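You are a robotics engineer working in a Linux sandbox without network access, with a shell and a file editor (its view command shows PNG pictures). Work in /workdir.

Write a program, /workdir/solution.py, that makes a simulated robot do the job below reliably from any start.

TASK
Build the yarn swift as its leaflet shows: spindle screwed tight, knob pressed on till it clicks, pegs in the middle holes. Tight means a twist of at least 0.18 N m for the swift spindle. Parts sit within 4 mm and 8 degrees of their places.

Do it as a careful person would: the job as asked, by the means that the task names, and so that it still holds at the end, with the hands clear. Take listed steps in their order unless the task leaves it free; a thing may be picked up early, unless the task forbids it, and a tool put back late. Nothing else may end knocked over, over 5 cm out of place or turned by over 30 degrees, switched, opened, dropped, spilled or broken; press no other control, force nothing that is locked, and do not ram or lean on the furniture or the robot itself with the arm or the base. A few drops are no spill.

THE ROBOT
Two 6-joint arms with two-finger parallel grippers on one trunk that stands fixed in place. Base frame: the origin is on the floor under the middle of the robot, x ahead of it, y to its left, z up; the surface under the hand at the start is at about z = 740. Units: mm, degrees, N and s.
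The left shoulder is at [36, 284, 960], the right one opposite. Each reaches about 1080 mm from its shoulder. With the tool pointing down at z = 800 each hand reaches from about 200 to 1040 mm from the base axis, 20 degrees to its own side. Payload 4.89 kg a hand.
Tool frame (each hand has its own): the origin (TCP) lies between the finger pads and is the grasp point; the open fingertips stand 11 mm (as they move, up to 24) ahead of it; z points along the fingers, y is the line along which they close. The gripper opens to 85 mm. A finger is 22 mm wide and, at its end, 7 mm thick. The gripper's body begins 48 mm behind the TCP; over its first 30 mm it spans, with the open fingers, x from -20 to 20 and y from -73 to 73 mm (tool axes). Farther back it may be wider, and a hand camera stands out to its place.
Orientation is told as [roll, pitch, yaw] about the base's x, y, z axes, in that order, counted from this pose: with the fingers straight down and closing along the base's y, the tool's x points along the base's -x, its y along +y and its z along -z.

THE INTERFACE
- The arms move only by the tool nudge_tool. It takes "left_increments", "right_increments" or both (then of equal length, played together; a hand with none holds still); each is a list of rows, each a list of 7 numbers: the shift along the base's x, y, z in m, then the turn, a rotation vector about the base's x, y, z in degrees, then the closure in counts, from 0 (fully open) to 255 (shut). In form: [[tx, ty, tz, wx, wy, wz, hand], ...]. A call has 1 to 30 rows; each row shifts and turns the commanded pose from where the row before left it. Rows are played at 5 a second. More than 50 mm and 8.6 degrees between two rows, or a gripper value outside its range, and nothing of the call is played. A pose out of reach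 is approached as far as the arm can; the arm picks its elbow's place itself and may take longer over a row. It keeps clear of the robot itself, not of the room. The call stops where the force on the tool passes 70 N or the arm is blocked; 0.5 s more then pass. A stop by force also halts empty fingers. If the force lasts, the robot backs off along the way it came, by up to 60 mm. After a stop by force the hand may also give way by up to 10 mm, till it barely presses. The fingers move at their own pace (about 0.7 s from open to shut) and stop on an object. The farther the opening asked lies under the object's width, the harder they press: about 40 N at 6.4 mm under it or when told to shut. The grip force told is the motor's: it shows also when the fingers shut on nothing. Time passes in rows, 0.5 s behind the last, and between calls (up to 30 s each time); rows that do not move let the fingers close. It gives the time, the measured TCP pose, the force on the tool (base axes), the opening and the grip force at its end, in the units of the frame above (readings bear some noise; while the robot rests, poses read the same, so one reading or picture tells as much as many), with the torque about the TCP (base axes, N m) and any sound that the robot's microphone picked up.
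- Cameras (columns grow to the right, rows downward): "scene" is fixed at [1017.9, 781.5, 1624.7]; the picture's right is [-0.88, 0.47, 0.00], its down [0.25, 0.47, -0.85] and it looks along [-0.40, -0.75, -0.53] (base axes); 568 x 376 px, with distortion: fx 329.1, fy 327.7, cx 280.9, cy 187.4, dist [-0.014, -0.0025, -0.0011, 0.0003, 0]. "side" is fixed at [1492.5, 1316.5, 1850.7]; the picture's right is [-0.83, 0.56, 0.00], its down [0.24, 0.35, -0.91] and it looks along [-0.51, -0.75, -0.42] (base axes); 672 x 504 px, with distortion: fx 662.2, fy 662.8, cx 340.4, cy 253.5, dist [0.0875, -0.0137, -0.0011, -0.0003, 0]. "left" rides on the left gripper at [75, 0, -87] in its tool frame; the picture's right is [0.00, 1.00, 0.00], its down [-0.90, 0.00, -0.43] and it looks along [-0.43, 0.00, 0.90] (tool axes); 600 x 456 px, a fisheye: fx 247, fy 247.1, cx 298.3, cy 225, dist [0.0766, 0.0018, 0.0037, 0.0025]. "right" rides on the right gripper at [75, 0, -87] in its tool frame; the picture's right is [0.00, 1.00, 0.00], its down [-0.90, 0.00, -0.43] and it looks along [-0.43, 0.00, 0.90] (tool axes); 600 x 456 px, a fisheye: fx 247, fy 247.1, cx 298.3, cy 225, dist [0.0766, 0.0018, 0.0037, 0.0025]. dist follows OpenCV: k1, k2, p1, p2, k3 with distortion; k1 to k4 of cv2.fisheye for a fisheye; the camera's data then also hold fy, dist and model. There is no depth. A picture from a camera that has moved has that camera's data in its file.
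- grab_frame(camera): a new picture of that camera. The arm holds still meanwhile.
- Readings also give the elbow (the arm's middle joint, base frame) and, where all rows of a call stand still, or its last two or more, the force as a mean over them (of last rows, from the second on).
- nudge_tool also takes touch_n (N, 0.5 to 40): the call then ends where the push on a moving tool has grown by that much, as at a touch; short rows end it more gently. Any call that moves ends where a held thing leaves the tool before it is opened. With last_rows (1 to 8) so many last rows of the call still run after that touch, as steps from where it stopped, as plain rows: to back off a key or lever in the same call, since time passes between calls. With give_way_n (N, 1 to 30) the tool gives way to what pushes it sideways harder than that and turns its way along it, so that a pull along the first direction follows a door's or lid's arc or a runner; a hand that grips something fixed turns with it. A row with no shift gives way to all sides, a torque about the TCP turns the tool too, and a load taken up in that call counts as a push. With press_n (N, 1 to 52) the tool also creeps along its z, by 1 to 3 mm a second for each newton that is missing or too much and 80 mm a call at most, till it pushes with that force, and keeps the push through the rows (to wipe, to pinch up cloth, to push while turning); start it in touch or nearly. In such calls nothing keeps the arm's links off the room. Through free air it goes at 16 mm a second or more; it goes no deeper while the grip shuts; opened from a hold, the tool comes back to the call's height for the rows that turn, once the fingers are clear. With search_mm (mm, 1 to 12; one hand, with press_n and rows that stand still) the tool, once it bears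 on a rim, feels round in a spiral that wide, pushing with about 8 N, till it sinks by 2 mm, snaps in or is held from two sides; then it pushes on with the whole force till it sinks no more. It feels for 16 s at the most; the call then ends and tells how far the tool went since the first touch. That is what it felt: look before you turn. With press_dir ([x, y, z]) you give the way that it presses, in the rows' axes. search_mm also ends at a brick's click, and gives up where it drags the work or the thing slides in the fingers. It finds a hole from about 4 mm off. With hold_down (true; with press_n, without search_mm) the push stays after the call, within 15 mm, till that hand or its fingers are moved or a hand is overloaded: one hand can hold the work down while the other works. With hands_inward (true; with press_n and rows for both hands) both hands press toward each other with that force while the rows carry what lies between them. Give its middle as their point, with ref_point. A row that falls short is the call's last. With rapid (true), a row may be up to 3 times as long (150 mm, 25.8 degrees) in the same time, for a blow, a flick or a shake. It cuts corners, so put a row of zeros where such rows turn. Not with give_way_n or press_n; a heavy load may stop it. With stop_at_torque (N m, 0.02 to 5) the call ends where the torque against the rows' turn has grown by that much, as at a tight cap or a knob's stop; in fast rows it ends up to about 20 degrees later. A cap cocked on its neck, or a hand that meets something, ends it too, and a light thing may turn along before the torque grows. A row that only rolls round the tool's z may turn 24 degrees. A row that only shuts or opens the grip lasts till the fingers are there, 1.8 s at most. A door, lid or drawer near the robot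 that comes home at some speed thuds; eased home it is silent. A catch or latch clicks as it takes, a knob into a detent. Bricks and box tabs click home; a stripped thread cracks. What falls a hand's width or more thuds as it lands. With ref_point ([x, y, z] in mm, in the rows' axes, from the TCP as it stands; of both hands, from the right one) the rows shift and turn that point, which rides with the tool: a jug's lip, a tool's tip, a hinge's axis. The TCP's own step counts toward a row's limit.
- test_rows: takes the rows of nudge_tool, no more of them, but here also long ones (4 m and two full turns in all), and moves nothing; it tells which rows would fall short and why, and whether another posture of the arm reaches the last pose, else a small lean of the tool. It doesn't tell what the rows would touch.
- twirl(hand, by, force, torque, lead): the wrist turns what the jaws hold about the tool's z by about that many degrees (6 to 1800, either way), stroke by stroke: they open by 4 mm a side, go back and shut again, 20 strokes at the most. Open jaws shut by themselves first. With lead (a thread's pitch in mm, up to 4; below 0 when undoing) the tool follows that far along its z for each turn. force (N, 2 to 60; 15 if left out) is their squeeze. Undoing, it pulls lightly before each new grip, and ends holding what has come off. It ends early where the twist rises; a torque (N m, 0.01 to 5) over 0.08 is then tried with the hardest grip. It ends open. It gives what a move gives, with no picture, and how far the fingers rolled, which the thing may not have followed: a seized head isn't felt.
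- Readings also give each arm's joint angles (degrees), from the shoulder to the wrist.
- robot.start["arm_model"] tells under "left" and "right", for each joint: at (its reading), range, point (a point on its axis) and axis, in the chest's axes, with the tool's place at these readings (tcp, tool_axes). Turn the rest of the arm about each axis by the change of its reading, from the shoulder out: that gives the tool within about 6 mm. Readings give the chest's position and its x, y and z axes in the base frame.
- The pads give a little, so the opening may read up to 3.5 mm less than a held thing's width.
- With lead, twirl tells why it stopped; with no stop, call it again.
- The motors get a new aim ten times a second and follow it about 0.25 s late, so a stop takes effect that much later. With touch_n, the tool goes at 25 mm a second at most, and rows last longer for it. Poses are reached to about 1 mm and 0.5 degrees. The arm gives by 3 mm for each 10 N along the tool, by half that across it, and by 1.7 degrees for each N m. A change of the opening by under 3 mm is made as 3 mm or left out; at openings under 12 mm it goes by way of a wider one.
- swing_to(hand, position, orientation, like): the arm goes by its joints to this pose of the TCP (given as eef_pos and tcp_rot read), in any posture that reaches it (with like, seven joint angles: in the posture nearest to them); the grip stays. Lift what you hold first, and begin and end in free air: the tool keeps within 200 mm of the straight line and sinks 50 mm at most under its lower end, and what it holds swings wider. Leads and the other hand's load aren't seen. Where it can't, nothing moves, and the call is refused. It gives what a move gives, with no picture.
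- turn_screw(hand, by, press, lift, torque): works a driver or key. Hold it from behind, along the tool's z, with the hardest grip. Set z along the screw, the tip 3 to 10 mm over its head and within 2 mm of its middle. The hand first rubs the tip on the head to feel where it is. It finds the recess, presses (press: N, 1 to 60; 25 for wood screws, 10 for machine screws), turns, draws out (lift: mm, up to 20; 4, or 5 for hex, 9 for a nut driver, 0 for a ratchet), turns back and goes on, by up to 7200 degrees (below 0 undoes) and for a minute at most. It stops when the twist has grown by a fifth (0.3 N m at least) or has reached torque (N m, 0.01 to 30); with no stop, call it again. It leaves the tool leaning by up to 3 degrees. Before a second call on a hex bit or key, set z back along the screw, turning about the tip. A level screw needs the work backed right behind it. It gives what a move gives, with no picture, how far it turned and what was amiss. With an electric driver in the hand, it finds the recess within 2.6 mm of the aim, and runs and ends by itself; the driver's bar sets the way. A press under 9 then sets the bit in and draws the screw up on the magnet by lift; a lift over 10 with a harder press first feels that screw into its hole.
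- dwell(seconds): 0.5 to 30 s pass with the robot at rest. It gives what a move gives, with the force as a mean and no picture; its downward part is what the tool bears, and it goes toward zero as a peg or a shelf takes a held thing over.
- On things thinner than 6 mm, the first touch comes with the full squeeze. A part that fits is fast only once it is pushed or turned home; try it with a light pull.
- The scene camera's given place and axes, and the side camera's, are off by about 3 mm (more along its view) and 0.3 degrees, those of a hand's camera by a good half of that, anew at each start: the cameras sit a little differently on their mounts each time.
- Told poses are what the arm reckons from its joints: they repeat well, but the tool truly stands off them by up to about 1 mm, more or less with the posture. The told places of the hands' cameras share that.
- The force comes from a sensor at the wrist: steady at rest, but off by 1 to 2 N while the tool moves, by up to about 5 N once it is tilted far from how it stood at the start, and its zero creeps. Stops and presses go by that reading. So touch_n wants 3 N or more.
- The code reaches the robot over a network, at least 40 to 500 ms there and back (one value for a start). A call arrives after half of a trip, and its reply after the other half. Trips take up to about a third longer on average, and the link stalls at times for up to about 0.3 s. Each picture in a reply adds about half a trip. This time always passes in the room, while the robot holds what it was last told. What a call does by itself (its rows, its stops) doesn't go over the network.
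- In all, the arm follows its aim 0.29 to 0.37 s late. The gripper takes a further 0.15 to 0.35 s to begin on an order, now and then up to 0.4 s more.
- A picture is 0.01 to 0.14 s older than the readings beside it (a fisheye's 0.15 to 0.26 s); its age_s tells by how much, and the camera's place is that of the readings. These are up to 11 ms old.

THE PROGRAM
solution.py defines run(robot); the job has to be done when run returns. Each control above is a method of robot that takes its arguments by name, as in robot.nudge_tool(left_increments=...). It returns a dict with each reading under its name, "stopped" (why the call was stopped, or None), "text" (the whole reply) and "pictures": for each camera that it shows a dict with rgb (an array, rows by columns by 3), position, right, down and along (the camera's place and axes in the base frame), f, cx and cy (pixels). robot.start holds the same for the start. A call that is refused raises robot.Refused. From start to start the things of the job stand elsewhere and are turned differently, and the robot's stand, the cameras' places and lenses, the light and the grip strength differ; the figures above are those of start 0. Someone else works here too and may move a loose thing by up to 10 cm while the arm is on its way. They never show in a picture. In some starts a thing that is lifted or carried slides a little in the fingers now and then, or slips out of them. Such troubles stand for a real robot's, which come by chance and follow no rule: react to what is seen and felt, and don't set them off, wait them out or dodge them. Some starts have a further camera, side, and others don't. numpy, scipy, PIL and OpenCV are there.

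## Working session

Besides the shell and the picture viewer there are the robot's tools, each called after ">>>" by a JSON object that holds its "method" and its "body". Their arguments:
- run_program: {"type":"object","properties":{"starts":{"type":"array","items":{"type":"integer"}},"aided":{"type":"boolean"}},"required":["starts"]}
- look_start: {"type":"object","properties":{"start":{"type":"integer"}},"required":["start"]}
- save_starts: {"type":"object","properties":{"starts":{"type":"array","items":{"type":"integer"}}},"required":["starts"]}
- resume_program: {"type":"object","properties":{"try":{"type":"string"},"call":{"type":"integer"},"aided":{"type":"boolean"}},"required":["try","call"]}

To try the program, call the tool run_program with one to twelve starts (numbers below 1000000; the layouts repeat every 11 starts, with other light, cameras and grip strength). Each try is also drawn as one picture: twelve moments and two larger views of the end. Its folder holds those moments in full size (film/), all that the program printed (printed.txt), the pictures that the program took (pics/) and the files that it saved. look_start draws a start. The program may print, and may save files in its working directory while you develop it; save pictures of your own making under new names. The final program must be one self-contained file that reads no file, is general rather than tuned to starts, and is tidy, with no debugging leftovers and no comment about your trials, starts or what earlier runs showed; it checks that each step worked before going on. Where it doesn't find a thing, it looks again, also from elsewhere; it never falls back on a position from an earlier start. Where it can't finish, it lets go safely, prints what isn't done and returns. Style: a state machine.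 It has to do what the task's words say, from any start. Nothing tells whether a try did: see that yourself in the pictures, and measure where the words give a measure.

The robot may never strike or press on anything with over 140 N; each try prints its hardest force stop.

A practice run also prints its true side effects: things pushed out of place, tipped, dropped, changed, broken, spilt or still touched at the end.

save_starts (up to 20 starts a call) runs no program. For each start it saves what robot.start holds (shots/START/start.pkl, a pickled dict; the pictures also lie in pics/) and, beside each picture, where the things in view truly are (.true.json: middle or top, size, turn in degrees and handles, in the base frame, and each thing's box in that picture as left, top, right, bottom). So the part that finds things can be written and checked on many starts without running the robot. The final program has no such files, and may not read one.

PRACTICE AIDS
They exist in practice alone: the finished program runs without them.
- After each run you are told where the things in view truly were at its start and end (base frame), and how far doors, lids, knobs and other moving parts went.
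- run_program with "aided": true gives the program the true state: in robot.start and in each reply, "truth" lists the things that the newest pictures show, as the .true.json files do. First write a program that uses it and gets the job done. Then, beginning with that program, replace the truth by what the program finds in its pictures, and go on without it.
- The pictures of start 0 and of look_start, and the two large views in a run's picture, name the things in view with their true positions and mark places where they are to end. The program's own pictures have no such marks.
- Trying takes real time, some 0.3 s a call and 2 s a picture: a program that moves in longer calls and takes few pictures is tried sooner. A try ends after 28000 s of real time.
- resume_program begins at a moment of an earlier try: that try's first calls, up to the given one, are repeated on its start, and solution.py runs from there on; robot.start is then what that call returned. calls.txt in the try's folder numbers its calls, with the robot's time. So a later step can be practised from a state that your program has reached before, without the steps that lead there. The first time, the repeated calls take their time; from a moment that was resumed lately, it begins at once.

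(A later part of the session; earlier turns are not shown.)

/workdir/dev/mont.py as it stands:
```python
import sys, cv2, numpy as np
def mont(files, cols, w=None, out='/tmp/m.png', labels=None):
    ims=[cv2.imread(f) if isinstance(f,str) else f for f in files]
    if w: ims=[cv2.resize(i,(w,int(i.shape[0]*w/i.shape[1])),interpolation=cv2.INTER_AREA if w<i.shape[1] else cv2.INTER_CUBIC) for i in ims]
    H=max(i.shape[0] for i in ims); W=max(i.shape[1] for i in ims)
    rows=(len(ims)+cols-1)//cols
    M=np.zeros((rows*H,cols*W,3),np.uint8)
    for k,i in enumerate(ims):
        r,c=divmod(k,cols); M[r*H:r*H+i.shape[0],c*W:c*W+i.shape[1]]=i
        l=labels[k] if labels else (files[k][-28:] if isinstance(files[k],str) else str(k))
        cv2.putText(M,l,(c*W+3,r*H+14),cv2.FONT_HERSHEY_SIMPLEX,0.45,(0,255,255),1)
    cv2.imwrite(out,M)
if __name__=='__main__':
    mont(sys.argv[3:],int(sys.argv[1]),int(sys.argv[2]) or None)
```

View /tmp/m.png

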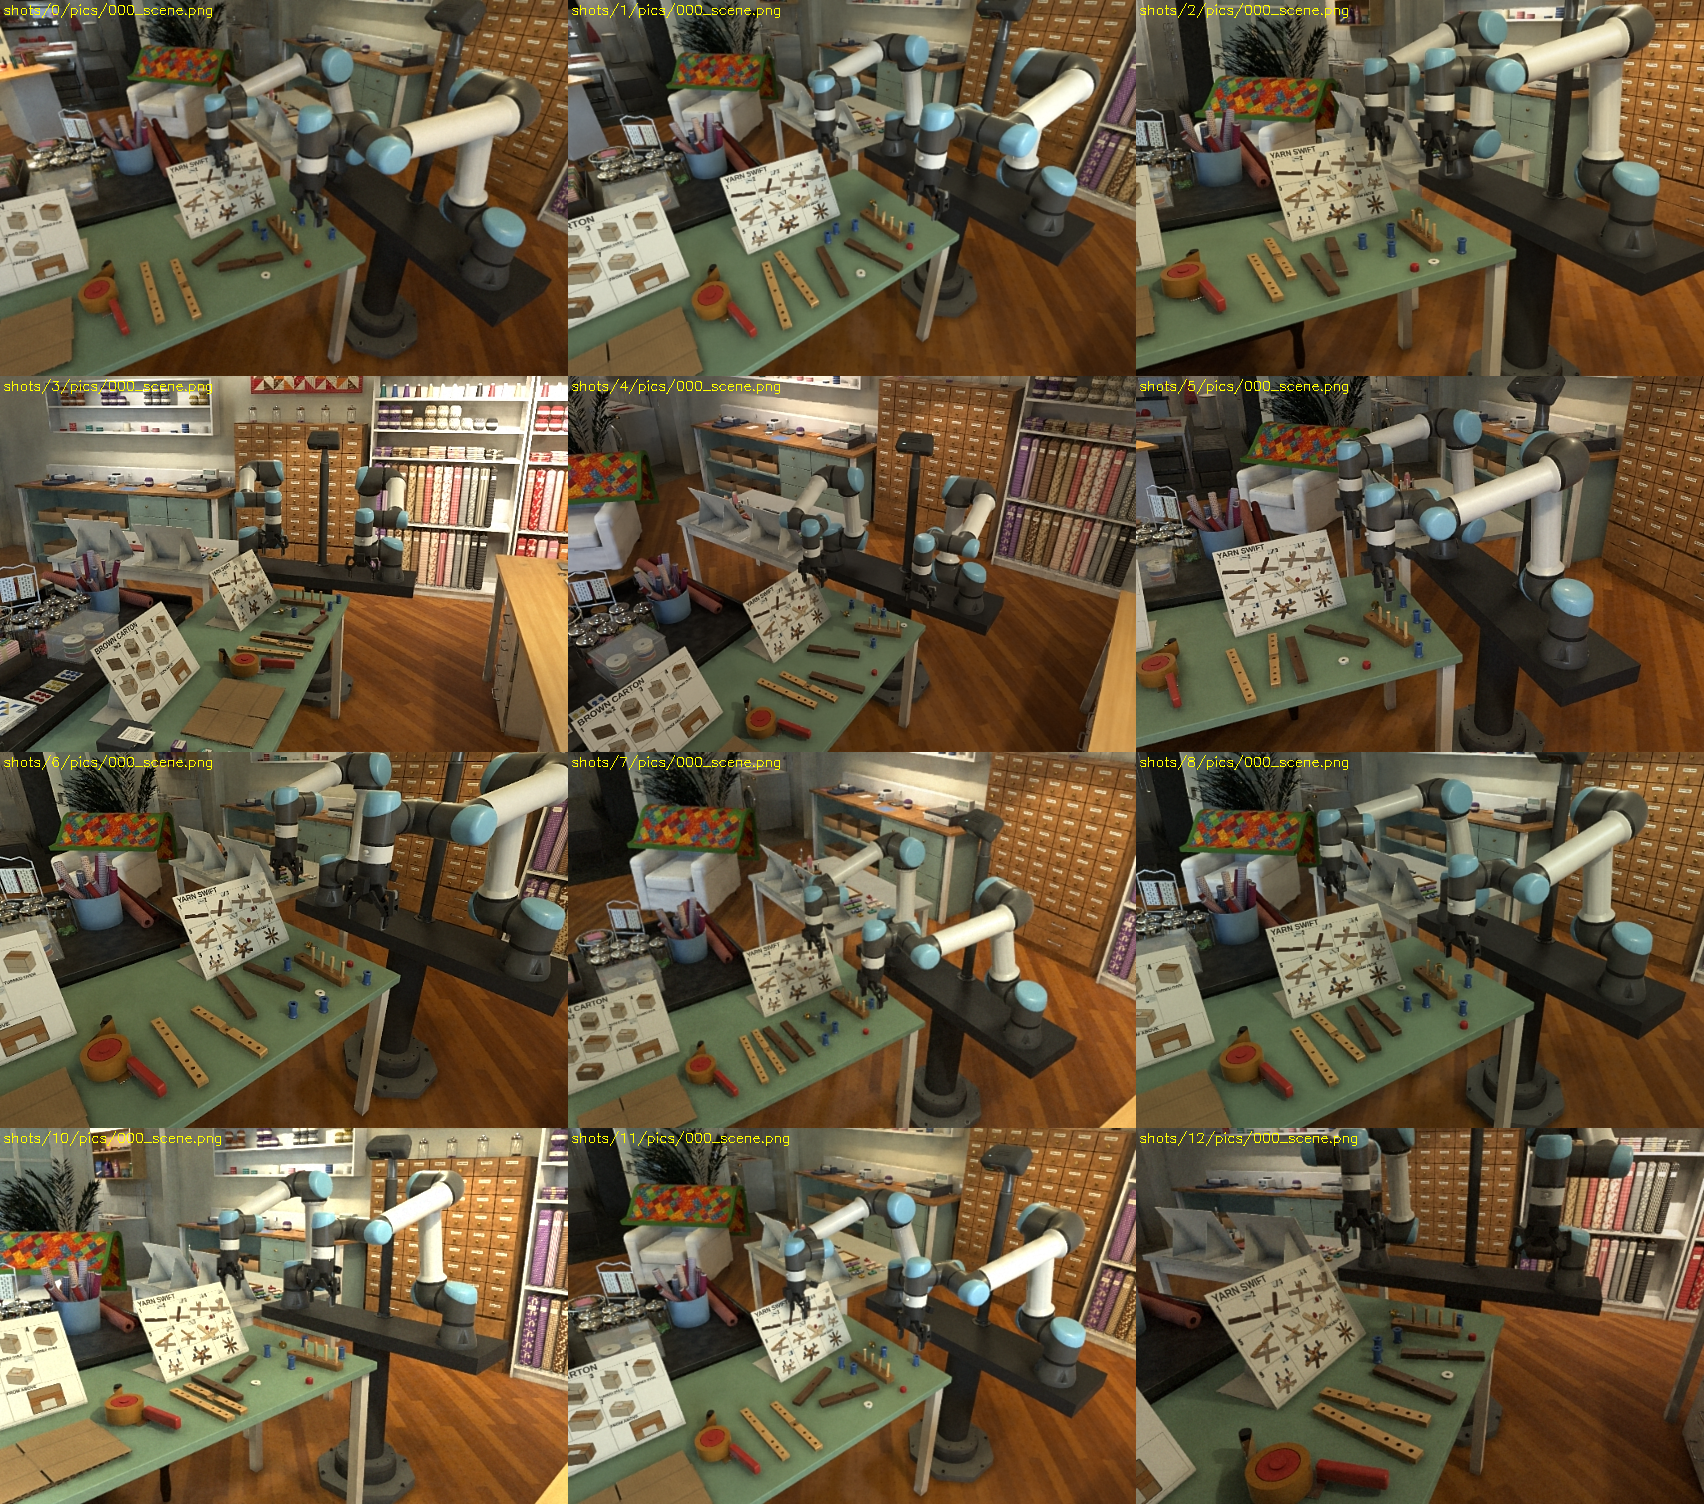

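```bash
cd /workdir; cat > dev/base.py <<'E'
import math, time, pickle
import numpy as np, cv2
from scipy.spatial.transform import Rotation as Rot
R0=np.diag([-1.,1.,-1.])
def rmat(rpy): return Rot.from_euler('xyz',rpy,degrees=True).as_matrix()@R0
def rpy_of(R): return Rot.from_matrix(R@R0).as_euler('xyz',degrees=True)
class Bot:
    def __init__(s,robot):
        s.r=robot; s.last=robot.start; s.grip={'left':0,'right':0}; s.n=0
    def pose(s,h): return np.array(s.last[h+'_eef_pos'],float), rmat(s.last[h+'_tcp_rot'])
    def call(s,name,**k):
        s.last=getattr(s.r,name)(**k); return s.last
    def move(s,h,p=None,R=None,grip=None,step=45,rstep=8,**k):
        p0,Rc=s.pose(h)
        p=p0 if p is None else np.array(p,float); R=Rc if R is None else R
        if grip is not None: s.grip[h]=grip
        d=p-p0; w=np.degrees(Rot.from_matrix(R@Rc.T).as_rotvec())
        n=max(1,math.ceil(np.linalg.norm(d)/step),math.ceil(np.linalg.norm(w)/rstep))
        rows=[[*(d/n/1000),*(w/n),s.grip[h]] for _ in range(n)]
        while rows:
            o=s.call('nudge_tool',**{h+'_increments':[[float(x) for x in r] for r in rows[:30]]},**k); rows=rows[30:]
            if o['stopped']: print('STOP',o['stopped']); break
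        return o
    def snap(s,cam,name):
        o=s.r.grab_frame(camera=cam); P=o['pictures'][cam]
        pickle.dump((P,{k:v for k,v in o.items() if k!='pictures'}),open(name+'.pkl','wb'))
        cv2.imwrite(name+'.png',P['rgb'][:,:,::-1]); return P
def look_R(along,right):
    a=np.array(along,float);a/=np.linalg.norm(a); r=np.array(right,float); r-=a*(r@a); r/=np.linalg.norm(r); d=np.cross(a,r)
    C=np.array([[0,1,0],[-.903,0,-.43],[-.43,0,.903]]).T
    M=np.array([r,d,a]).T@np.linalg.inv(C)
    u,_,v=np.linalg.svd(M); return u@v
CAM=np.array([75,0,-87.])
E
cat dev/base.py > solution.py; cat >> solution.py <<'E'
def run(robot):
    b=Bot(robot)
    o=b.move('right',[500,-520,1150]); print(o['text']); print(list(o.keys()), list(o['pictures']))
    b.move('left',[620,-20,1080])
    for i,(cp) in enumerate([(650,-190,960),(560,-290,950),(680,-270,950),(780,-260,950),(560,-240,880),(680,-230,880),(780,-220,880)]):
        R=look_R([0.12,-0.87,-0.45],[-1,-0.13,0]) 
        R=look_R([0.12,-0.87,-0.45],[1,0.13,0]) 
        p=np.array(cp)+np.array([0,70,40])-R@CAM
        print(rpy_of(R),p)
        o=b.move('left',p,R); print(o['left_eef_pos'],o['left_tcp_rot'],o['left_joint angles'])
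        b.snap('left',f'leaf{i}')
E
```

```text
(no output)
```

>>> {"method": "run_program", "body": {"starts": [0], "aided": true}}

```text
start 0: the program ran to its end; ended at 22 s after 16 calls; force stops 0; side effects: none; picture: runs/002_start0/film.png
truly, at the start (base frame, mm): lower swift foot middle [703.0, -40.0, 750.0], turned 167.0 degrees; upper swift foot middle [779.0, -172.0, 750.0], turned 23.0 degrees; bearing washer middle [681.0, 42.0, 744.0], turned 103.0 degrees; swift arm middle [948.0, -43.0, 748.0], turned -89.0 degrees; swift arm middle [1050.0, -77.0, 748.0], turned -89.0 degrees; swift peg middle [524.0, -20.0, 788.0], turned -179.0 degrees; yarn roller middle [597.0, -144.0, 762.0], turned -145.0 degrees; swift peg middle [525.0, -65.0, 788.0], turned -179.0 degrees; yarn roller middle [607.0, -209.0, 762.0], turned -23.0 degrees; swift peg middle [525.0, -110.0, 788.0], turned -179.0 degrees; yarn roller middle [354.0, -18.0, 762.0], turned -67.0 degrees; swift peg middle [526.0, -155.0, 788.0], turned -179.0 degrees; yarn roller middle [413.0, -154.0, 762.0], turned -66.0 degrees; swift spindle middle [403.0, -243.0, 755.0], turned -25.0 degrees; swift knob middle [523.0, 67.0, 750.0], turned 121.0 degrees; yarn swift leaflet middle [668.0, -400.0, 873.0], turned -172.0 degrees
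truly, at the end (base frame, mm): lower swift foot middle [703.0, -40.0, 750.0], turned 167.0 degrees; upper swift foot middle [779.0, -172.0, 750.0], turned 23.0 degrees; bearing washer middle [681.0, 42.0, 744.0], turned 103.0 degrees; swift arm middle [948.0, -43.0, 748.0], turned -89.0 degrees; swift arm middle [1050.0, -77.0, 748.0], turned -89.0 degrees; swift peg middle [524.0, -20.0, 788.0], turned -179.0 degrees; yarn roller middle [597.0, -144.0, 762.0], turned -145.0 degrees; swift peg middle [525.0, -65.0, 788.0], turned -179.0 degrees; yarn roller middle [607.0, -209.0, 762.0], turned -23.0 degrees; swift peg middle [525.0, -110.0, 788.0], turned -179.0 degrees; yarn roller middle [354.0, -18.0, 762.0], turned -67.0 degrees; swift peg middle [526.0, -155.0, 788.0], turned -179.0 degrees; yarn roller middle [413.0, -154.0, 762.0], turned -66.0 degrees; swift spindle middle [403.0, -243.0, 755.0], turned -25.0 degrees; swift knob middle [523.0, 67.0, 750.0], turned 121.0 degrees; yarn swift leaflet middle [668.0, -400.0, 873.0], turned -172.0 degrees
t: 2.3
left_eef_pos: [613.3, 185.3, 1084.6]
left_tcp_rot: [-0.1, -0.2, -0.3]
left_force: [0.1, 0.4, 0.3]
left_moment: [-0.05, 0.02, 0.0]
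left_finger_gap: 85.3
left_gripper_force: 0.0
left_joint angles: [10.1, 13.0, 0.0, 84.0, 97.2, 89.9, 9.8]
left_elbow: [153.0, 395.9, 1374.1]
right_eef_pos: [499.6, -519.9, 1150.7]
right_tcp_rot: [0.1, -0.1, 0.0]
right_force: [0.3, -0.5, 0.0]
right_moment: [0.07, 0.05, 0.0]
right_finger_gap: 85.3
right_gripper_force: 0.1
right_joint angles: [-30.1, -8.4, 0.0, 96.6, 88.3, 89.9, -30.1]
right_elbow: [10.0, -383.1, 1379.8]
right joints allow a turn about the tool's z of: [200.0, -140.0]
chest position: [-0.0, 0.1, 960.1]
chest axes: [[1.0, -0.0001, 0.0], [0.0001, 1.0, 0.0], [0.0, 0.0, 1.0]]
['stopped', 'text', 't', 'left_eef_pos', 'left_tcp_rot', 'left_force', 'left_moment', 'left_finger_gap', 'left_gripper_force', 'left_joint angles', 'left_elbow', 'right_eef_pos', 'right_tcp_rot', 'right_force', 'right_moment', 'right_finger_gap', 'right_gripper_force', 'right_joint angles', 'right_elbow', "right joints allow a turn about the tool's z of", 'chest position', 'chest axes', 'truth', 'pictures'] []
[  0.22807371 -37.40613036 -82.37806315] [ 665.25483066 -231.3856694   976.45169233]
[665.0, -231.9, 977.2] [0.3, -37.7, -82.4] [30.9, 45.4, 0.0, 64.6, 135.8, 61.6, -44.7]
[  0.22807371 -37.40613036 -82.37806315] [ 575.25483066 -331.3856694   966.45169233]
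[575.5, -331.7, 966.2] [0.5, -37.2, -82.5] [41.0, 48.1, 0.0, 62.0, 140.1, 66.8, -35.1]
[  0.22807371 -37.40613036 -82.37806315] [ 695.25483066 -311.3856694   966.45169233]
[695.3, -311.5, 966.5] [-0.5, -37.2, -82.0] [34.5, 59.1, 0.0, 40.4, 126.2, 63.1, -41.3]
[  0.22807371 -37.40613036 -82.37806315] [ 795.25483066 -301.3856694   966.45169233]
[776.3, -301.8, 966.2] [0.6, -37.7, -82.6] [31.1, 78.3, 0.0, 1.7, 106.2, 61.8, -44.6]
[  0.22807371 -37.40613036 -82.37806315] [ 575.25483066 -281.3856694   896.45169233]
[575.2, -281.5, 896.0] [-0.1, -37.5, -82.1] [37.9, 47.3, 0.0, 74.7, 150.8, 64.9, -37.6]
[  0.22807371 -37.40613036 -82.37806315] [ 695.25483066 -271.3856694   896.45169233]
[694.9, -272.2, 897.3] [0.4, -37.6, -82.3] [32.3, 57.2, 0.0, 54.7, 138.4, 62.4, -43.3]
[  0.22807371 -37.40613036 -82.37806315] [ 795.25483066 -261.3856694   896.45169233]
[794.9, -260.9, 897.0] [0.2, -37.3, -82.8] [28.2, 71.6, 0.0, 25.1, 120.7, 60.5, -48.2]
```

```bash
cd /workdir; ls -R runs/002_start0 | head -50; cat runs/002_start0/calls.txt; python3 dev/mont.py 3 0 $(find runs/002_start0 -name 'leaf*.png' | sort)
```

```text
runs/002_start0:
calls.txt
film
film.png
leaf0.pkl
leaf0.png
leaf1.pkl
leaf1.png
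leaf2.pkl
leaf2.png
leaf3.pkl
leaf3.png
leaf4.pkl
leaf4.png
leaf5.pkl
leaf5.png
leaf6.pkl
leaf6.png
pics
printed.txt
solution.py

runs/002_start0/film:
00_0s.png
01_0s.png
02_9s.png
03_9s.png
04_9s.png
05_14s.png
06_14s.png
07_20s.png
08_20s.png
09_20s.png
10_22s.png
11_22s.png

runs/002_start0/pics:
000_left.json
000_left.png
000_right.json
000_right.png
000_scene.json
000_scene.png
000_side.json
000_side.png
005_left.json
005_left.png
007_left.json
007_left.png
009_left.json
1 2.3 s nudge_tool
2 5.0 s nudge_tool
3 9.0 s nudge_tool
4 9.2 s grab_frame
5 10.8 s nudge_tool
6 10.9 s grab_frame
7 12.4 s nudge_tool
8 12.6 s grab_frame
9 14.3 s nudge_tool
10 14.5 s grab_frame
11 17.4 s nudge_tool
12 17.6 s grab_frame
13 19.9 s nudge_tool
14 20.1 s grab_frame
15 21.6 s nudge_tool
16 21.8 s grab_frame
```

View /tmp/m.png

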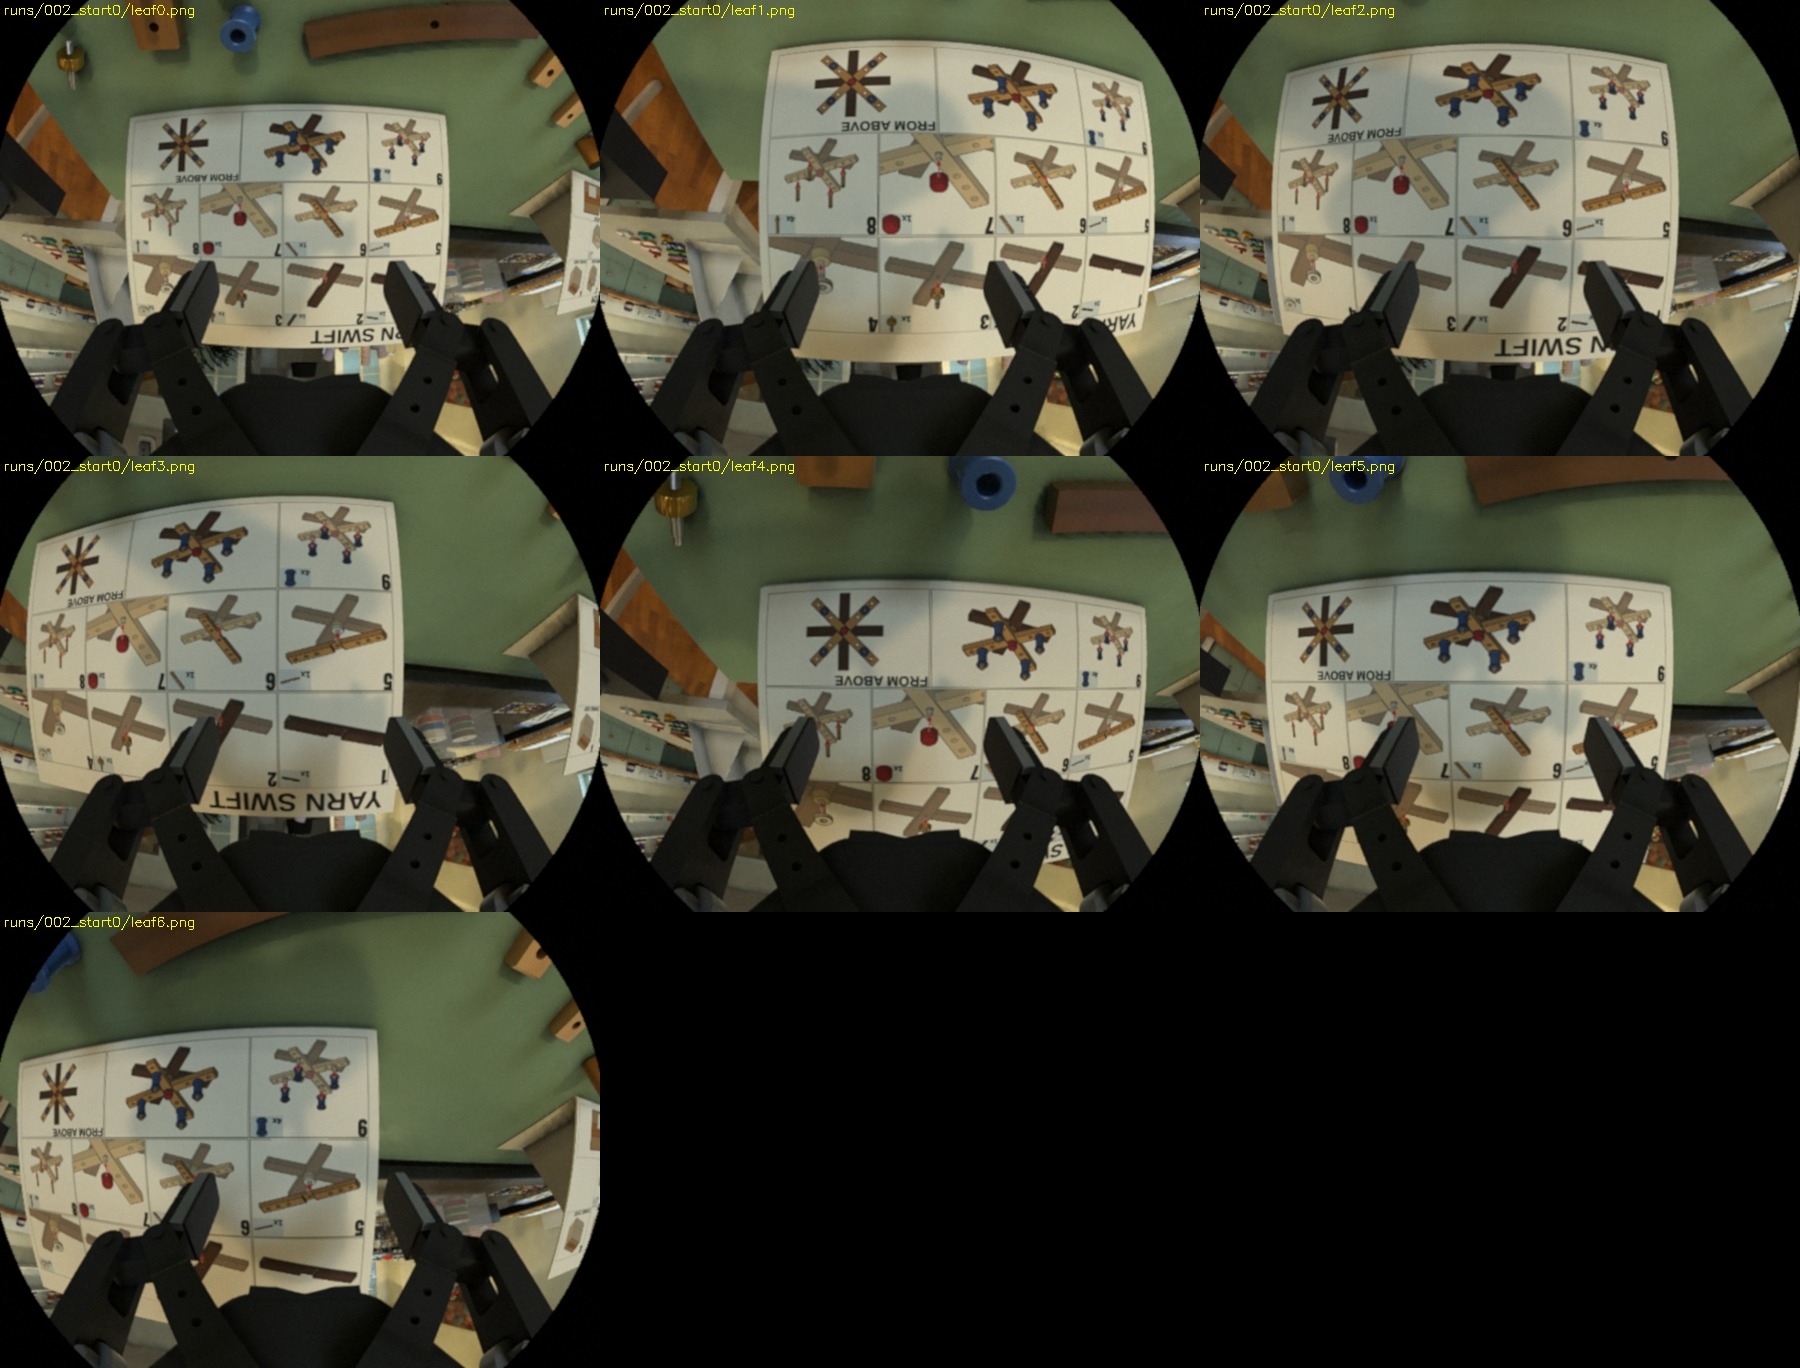

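```bash
cd /workdir; cat > dev/cam.py <<'E'
import numpy as np, cv2, pickle, json
def project(P,X):
    X=np.asarray(X,float); d=X-np.asarray(P['position'])
    x=d@np.asarray(P['right']); y=d@np.asarray(P['down']); z=d@np.asarray(P['along'])
    k=P['dist']
    if P['model']=='fisheye':
        r=np.hypot(x,y); th=np.arctan2(r,z); t2=th*th
        td=th*(1+t2*(k[0]+t2*(k[1]+t2*(k[2]+t2*k[3])))); s=td/np.maximum(r,1e-9)
        u,v=x*s,y*s
    else:
        a,b=x/z,y/z; r2=a*a+b*b; g=1+r2*(k[0]+r2*(k[1]+r2*k[4]))
        u=a*g+2*k[2]*a*b+k[3]*(r2+2*a*a); v=b*g+k[2]*(r2+2*b*b)+2*k[3]*a*b
    return np.stack([P['cx']+P['f']*u,P['cy']+P['fy']*v],-1)
def rays(P,uv):
    uv=np.asarray(uv,float); u=(uv[...,0]-P['cx'])/P['f']; v=(uv[...,1]-P['cy'])/P['fy']; k=P['dist']
    if P['model']=='fisheye':
        td=np.hypot(u,v); th=td.copy()
        for _ in range(12):
            t2=th*th; th=th-(th*(1+t2*(k[0]+t2*(k[1]+t2*(k[2]+t2*k[3]))))-td)/(1+t2*(3*k[0]+t2*(5*k[1]+t2*(7*k[2]+t2*9*k[3]))))
        s=np.sin(th)/np.maximum(td,1e-9); x,y,z=u*s,v*s,np.cos(th)
    else:
        a,b=u.copy(),v.copy()
        for _ in range(12):
            r2=a*a+b*b; g=1+r2*(k[0]+r2*(k[1]+r2*k[4]))
            a=(u-2*k[2]*a*b-k[3]*(r2+2*a*a))/g; b=(v-k[2]*(r2+2*b*b)-2*k[3]*a*b)/g
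        n=np.sqrt(a*a+b*b+1); x,y,z=a/n,b/n,1/n
    return x[...,None]*np.asarray(P['right'])+y[...,None]*np.asarray(P['down'])+z[...,None]*np.asarray(P['along'])
def hit(P,uv,z):
    d=rays(P,uv); c=np.asarray(P['position']); return c+d*((z-c[2])/d[...,2])[...,None]
def plane_view(P,o,ex,ey,w,h,res):
    a=(np.arange(int(w/res))+.5)*res-w/2; b=(np.arange(int(h/res))+.5)*res-h/2
    X=np.asarray(o,float)+a[None,:,None]*np.asarray(ex,float)+b[:,None,None]*np.asarray(ey,float)
    uv=project(P,X).astype(np.float32)
    return cv2.remap(np.ascontiguousarray(P['rgb'][:,:,::-1]),uv[...,0],uv[...,1],cv2.INTER_CUBIC)
def load(f):
    if f.endswith('.pkl'): return pickle.load(open(f,'rb'))[0]
    P=json.load(open(f[:-4]+'.json')); P['rgb']=cv2.imread(f)[:,:,::-1]; return P
E
cat > /tmp/a.py <<'E'
import sys; sys.path.insert(0,'/workdir/dev')
from cam import *; from mont import mont
a=np.radians(8); ex=np.array([-np.cos(a),-np.sin(a),0]); n=np.array([-np.sin(a),np.cos(a),0]); t=np.radians(28)
ey=-np.array([0,0,np.cos(t)])+n*np.sin(t)
ims=[plane_view(load(f'/workdir/runs/002_start0/leaf{i}.pkl'),np.array([668,-400,873])+n*25,ex,ey,460,340,0.3) for i in (1,2,3)]
for i,m in enumerate(ims): cv2.imwrite(f'/tmp/l{i}.png',np.clip(m*1.4,0,255).astype(np.uint8))
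E
python3 /tmp/a.py
```

```text
(no output)
```

View /tmp/l0.png

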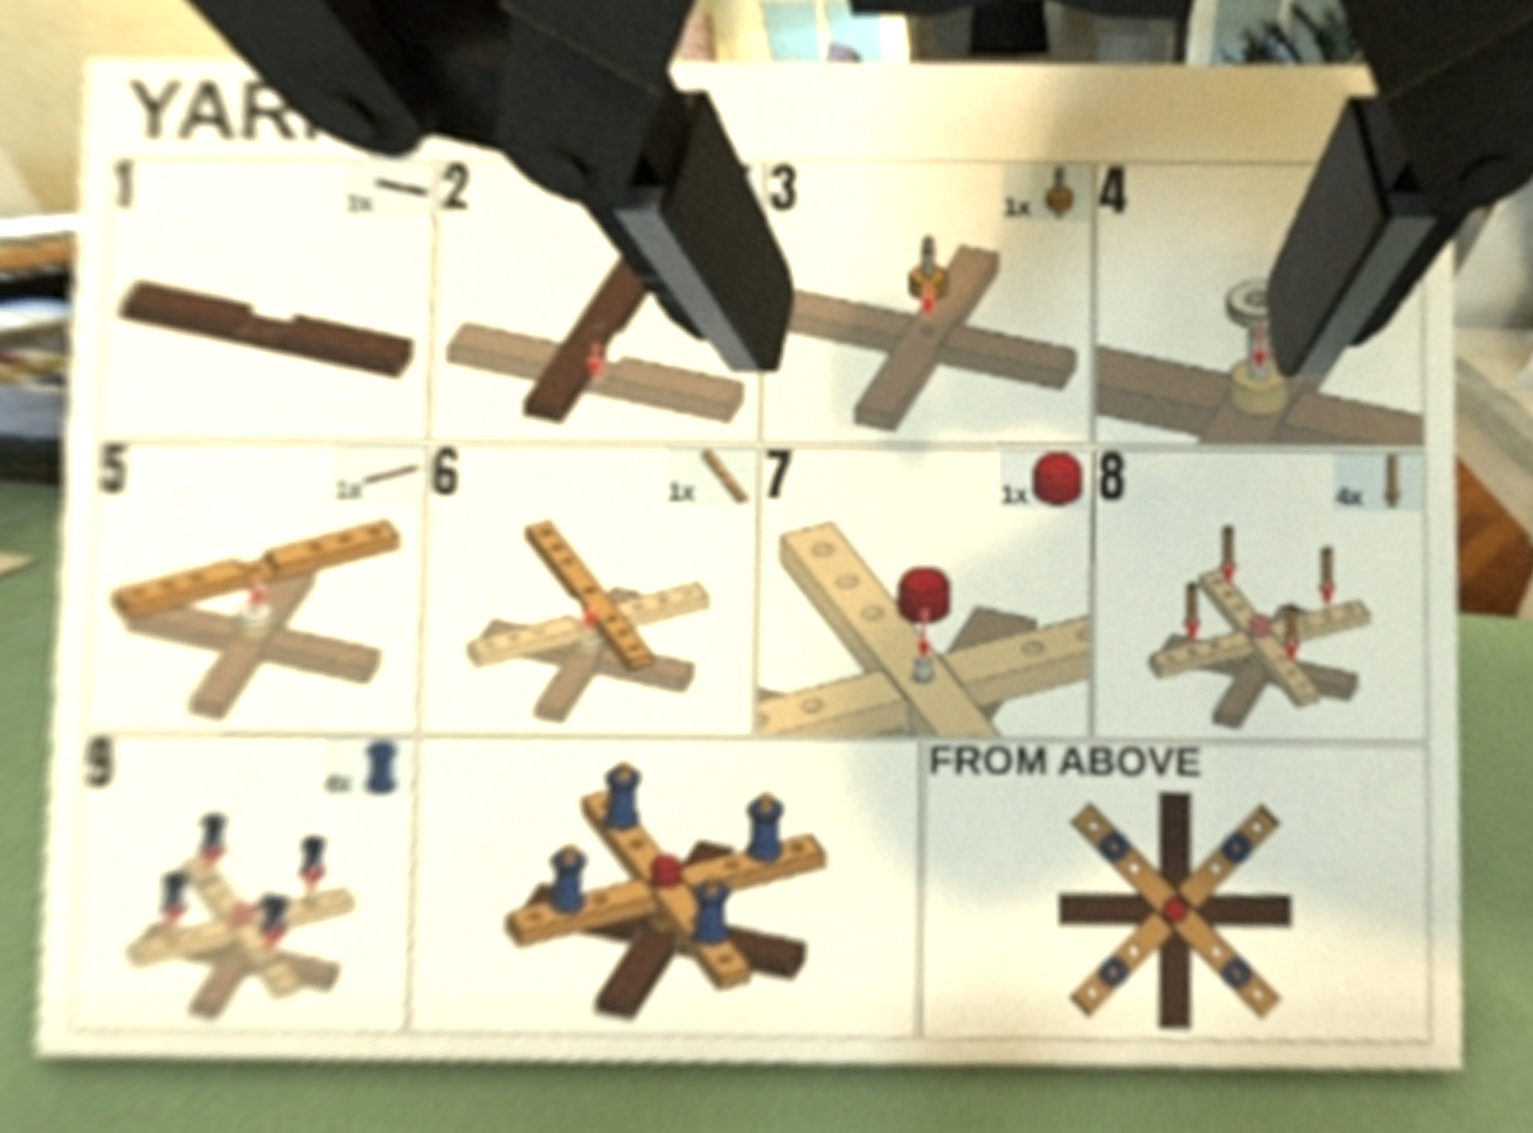

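View /tmp/l2.png

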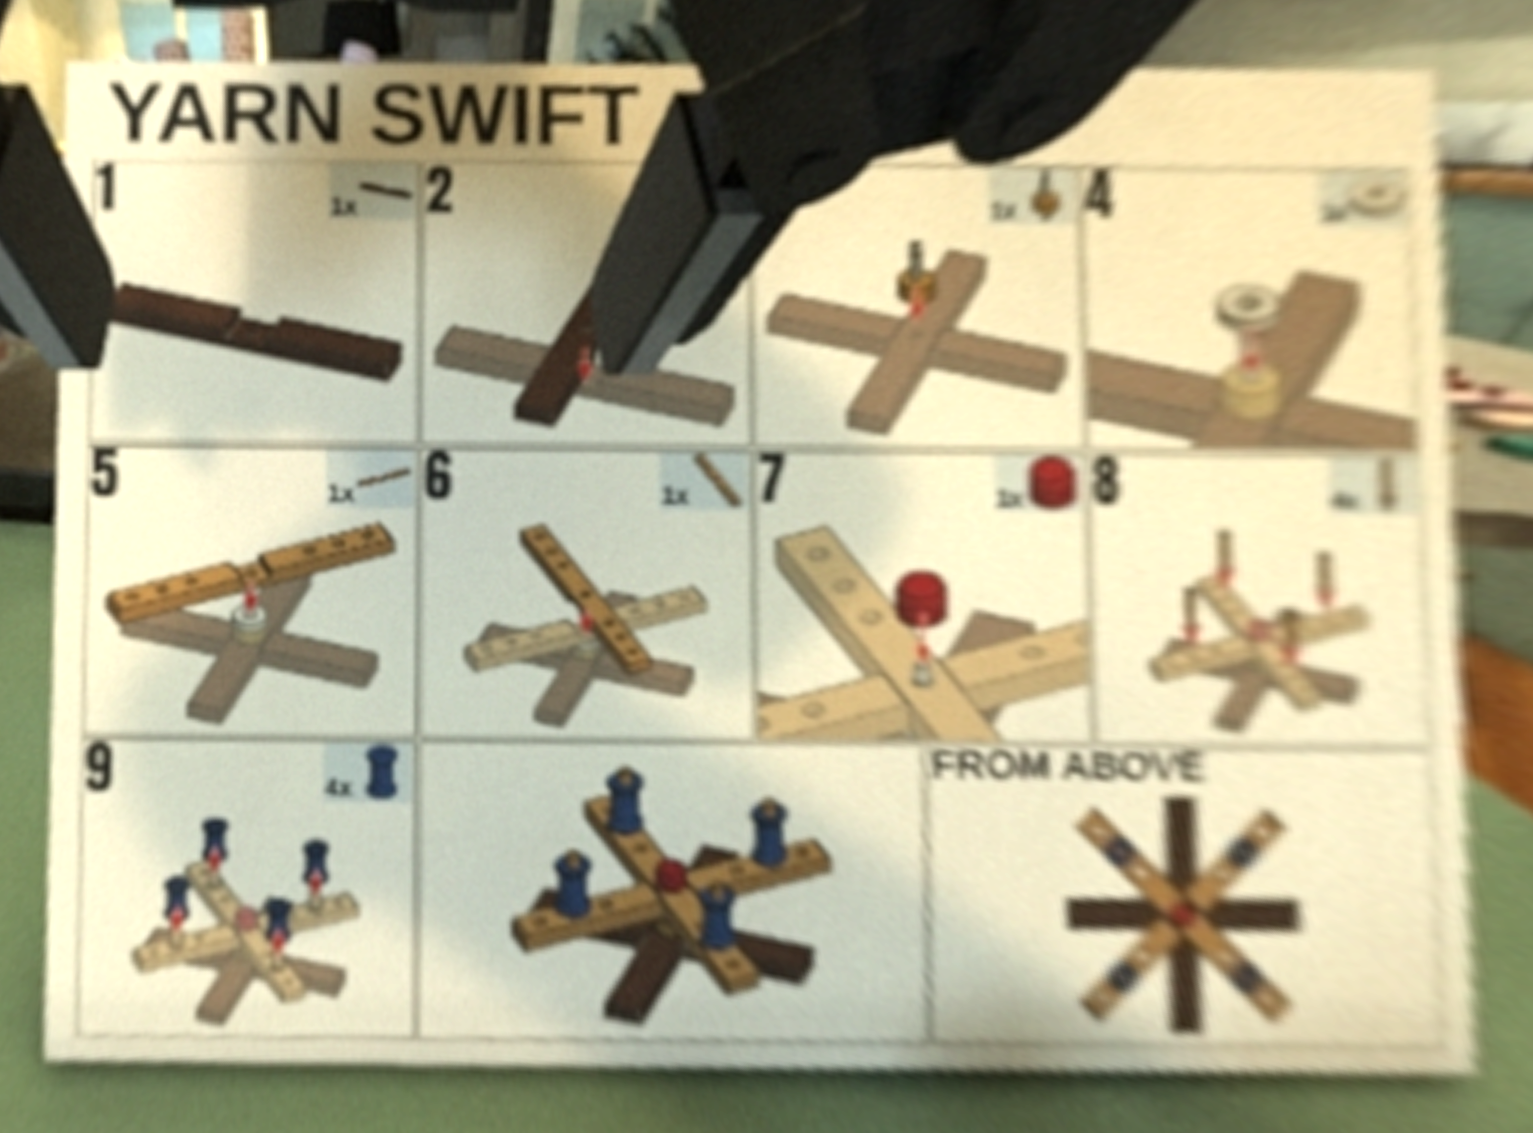

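```bash
cd /workdir; cat dev/base.py > solution.py; cat >> solution.py <<'E'
def view(b,h,name,target,yaw,pitch,dist,grip=0):
    R=rmat([0,pitch,yaw]); along=R@np.array([-.43,0,.903]); down=R@np.array([-.903,0,-.43])
    d=along-0.25*down; d/=np.linalg.norm(d)
    p=np.array(target)-d*dist-R@CAM
    b.move(h,[p[0],p[1],max(p[2]+30,900)],R,grip=grip)
    o=b.move(h,p,R); print(name,o[h+'_eef_pos'],o[h+'_tcp_rot'],o[h+'_joint angles'])
    b.snap(h,name)
    b.move(h,[p[0],p[1],max(p[2]+30,900)],R)
def run(robot):
    b=Bot(robot)
    o=b.move('right',[450,-620,1200])
    view(b,'left','knob0',[523,67,755],0,0,125)
    view(b,'left','knob1',[523,67,755],-90,-35,130)
    view(b,'left','washer0',[681,42,748],0,0,125)
    view(b,'left','washer1',[681,42,748],-90,-30,135)
    view(b,'left','lfoot0',[703,-40,755],-90,10,150)
    view(b,'left','lfoot1',[703,-40,755],-90,-30,170)
    view(b,'left','ufoot0',[779,-172,755],-70,10,150)
    view(b,'left','ufoot1',[779,-172,755],-70,-20,170)
    view(b,'left','arm0',[948,-43,755],0,0,150)
    view(b,'left','arm1',[948,-43,755],0,-25,170)
    view(b,'left','arm2',[1050,-77,755],0,-25,170)
    view(b,'left','roller0',[597,-144,775],-70,10,160)
    view(b,'left','roller1',[354,-18,765],-90,-35,140)
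    view(b,'left','peg0',[524,-60,790],0,-35,160)
    view(b,'left','peg1',[524,-60,790],0,10,160)
    view(b,'left','spin0',[403,-243,755],-25,15,135)
    view(b,'left','spin1',[403,-243,755],-115,15,135)
    view(b,'left','spin2',[403,-243,755],-25,-25,135)
E
```

```text
(no output)
```

>>> {"method": "run_program", "body": {"starts": [0], "aided": true}}

```text
start 0: the program ran to its end; ended at 98 s after 73 calls; force stops 0; side effects: none; picture: runs/003_start0/film.png
truly, at the start (base frame, mm): lower swift foot middle [703.0, -40.0, 750.0], turned 167.0 degrees; upper swift foot middle [779.0, -172.0, 750.0], turned 23.0 degrees; bearing washer middle [681.0, 42.0, 744.0], turned 103.0 degrees; swift arm middle [948.0, -43.0, 748.0], turned -89.0 degrees; swift arm middle [1050.0, -77.0, 748.0], turned -89.0 degrees; swift peg middle [524.0, -20.0, 788.0], turned -179.0 degrees; yarn roller middle [597.0, -144.0, 762.0], turned -145.0 degrees; swift peg middle [525.0, -65.0, 788.0], turned -179.0 degrees; yarn roller middle [607.0, -209.0, 762.0], turned -23.0 degrees; swift peg middle [525.0, -110.0, 788.0], turned -179.0 degrees; yarn roller middle [354.0, -18.0, 762.0], turned -67.0 degrees; swift peg middle [526.0, -155.0, 788.0], turned -179.0 degrees; yarn roller middle [413.0, -154.0, 762.0], turned -66.0 degrees; swift spindle middle [403.0, -243.0, 755.0], turned -25.0 degrees; swift knob middle [523.0, 67.0, 750.0], turned 121.0 degrees; yarn swift leaflet middle [668.0, -400.0, 873.0], turned -172.0 degrees
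truly, at the end (base frame, mm): lower swift foot middle [703.0, -40.0, 750.0], turned 167.0 degrees; upper swift foot middle [779.0, -172.0, 750.0], turned 23.0 degrees; bearing washer middle [681.0, 42.0, 744.0], turned 103.0 degrees; swift arm middle [948.0, -43.0, 748.0], turned -89.0 degrees; swift arm middle [1050.0, -77.0, 748.0], turned -89.0 degrees; swift peg middle [524.0, -20.0, 788.0], turned -179.0 degrees; yarn roller middle [597.0, -144.0, 762.0], turned -145.0 degrees; swift peg middle [525.0, -65.0, 788.0], turned -179.0 degrees; yarn roller middle [607.0, -209.0, 762.0], turned -23.0 degrees; swift peg middle [525.0, -110.0, 788.0], turned -179.0 degrees; yarn roller middle [354.0, -18.0, 762.0], turned -67.0 degrees; swift peg middle [526.0, -155.0, 788.0], turned -179.0 degrees; yarn roller middle [413.0, -154.0, 762.0], turned -66.0 degrees; swift spindle middle [403.0, -243.0, 755.0], turned -25.0 degrees; swift knob middle [523.0, 67.0, 750.0], turned 121.0 degrees; peg block middle [525.0, -115.0, 753.0], turned -179.0 degrees
knob0 [573.1, 66.9, 790.1] [-0.3, 0.2, -0.3] [21.9, 33.6, 0.0, 102.3, 135.9, 89.6, 21.7]
knob1 [523.1, 49.5, 816.3] [-0.2, -35.2, -89.5] [11.5, 27.8, 0.0, 121.1, 157.1, 55.6, -75.6]
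washer0 [731.4, 41.8, 782.4] [-0.1, 0.0, 0.3] [19.4, 50.2, 0.0, 71.9, 122.1, 89.9, 19.6]
washer1 [680.3, 22.7, 811.8] [-0.1, -30.0, -90.0] [12.6, 41.5, 0.0, 91.8, 140.5, 60.7, -75.6]
lfoot0 [702.9, -95.5, 806.6] [0.4, 10.2, -90.2] [32.0, 59.7, 0.0, 48.2, 102.9, 98.8, -57.9]
lfoot1 [703.5, -36.0, 844.6] [-0.2, -30.1, -90.1] [16.8, 44.1, 0.0, 81.4, 134.7, 61.3, -70.9]
ufoot0 [765.2, -161.5, 897.5] [-1.7, -3.3, -76.5] [30.1, 75.9, 0.0, 3.3, 80.2, 86.4, -46.4]
ufoot1 [783.3, -182.9, 843.4] [0.1, -20.1, -70.2] [28.2, 64.6, 0.0, 39.8, 119.8, 76.8, -40.1]
arm0 [849.2, -136.5, 898.1] [-3.1, -14.2, -46.5] [25.2, 78.3, 0.0, 2.2, 92.6, 82.0, -20.9]
arm1 [951.4, -43.0, 845.1] [-0.1, -24.6, 0.1] [21.9, 83.9, 0.0, 3.1, 110.0, 98.9, 20.2]
arm2 [951.4, -41.7, 889.7] [-0.2, -25.8, 0.0] [21.9, 81.9, 0.0, 1.2, 107.4, 99.2, 19.9]
roller0 [615.7, -195.1, 836.1] [-0.2, 10.2, -69.9] [40.0, 61.8, 0.0, 38.7, 91.6, 94.9, -29.4]
roller1 [354.0, -27.9, 833.3] [-0.3, -35.0, -89.8] [28.1, 20.6, 0.0, 135.2, 173.9, 59.5, -56.8]
peg0 [518.5, -59.8, 872.2] [-0.2, -34.6, 0.3] [42.8, 30.9, 0.0, 108.7, 166.5, 112.6, 37.5]
peg1 [578.1, -59.9, 850.8] [0.0, 10.2, 0.4] [30.1, 40.8, 0.0, 76.2, 108.2, 84.9, 30.0]
spin0 [456.7, -267.8, 786.3] [-0.2, 15.1, -25.1] [48.4, 60.0, 0.0, 49.2, 95.3, 83.9, 22.6]
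spin1 [378.9, -296.0, 785.8] [0.1, 15.1, -114.7] [60.0, 57.1, 0.0, 56.3, 104.7, 102.4, -53.8]
spin2 [425.5, -253.3, 816.1] [0.0, -25.2, -25.1] [55.4, 43.9, 0.0, 89.3, 155.4, 102.4, 27.9]
```

```bash
cd /workdir/runs/003_start0; python3 ../../dev/mont.py 3 0 {knob0,knob1,washer0,washer1,lfoot0,lfoot1,ufoot0,ufoot1,arm0}.png; cp /tmp/m.png /tmp/m1.png;  python3 ../../dev/mont.py 3 0 {arm1,arm2,roller0,roller1,peg0,peg1,spin0,spin1,spin2}.png
```

```text
(no output)
```

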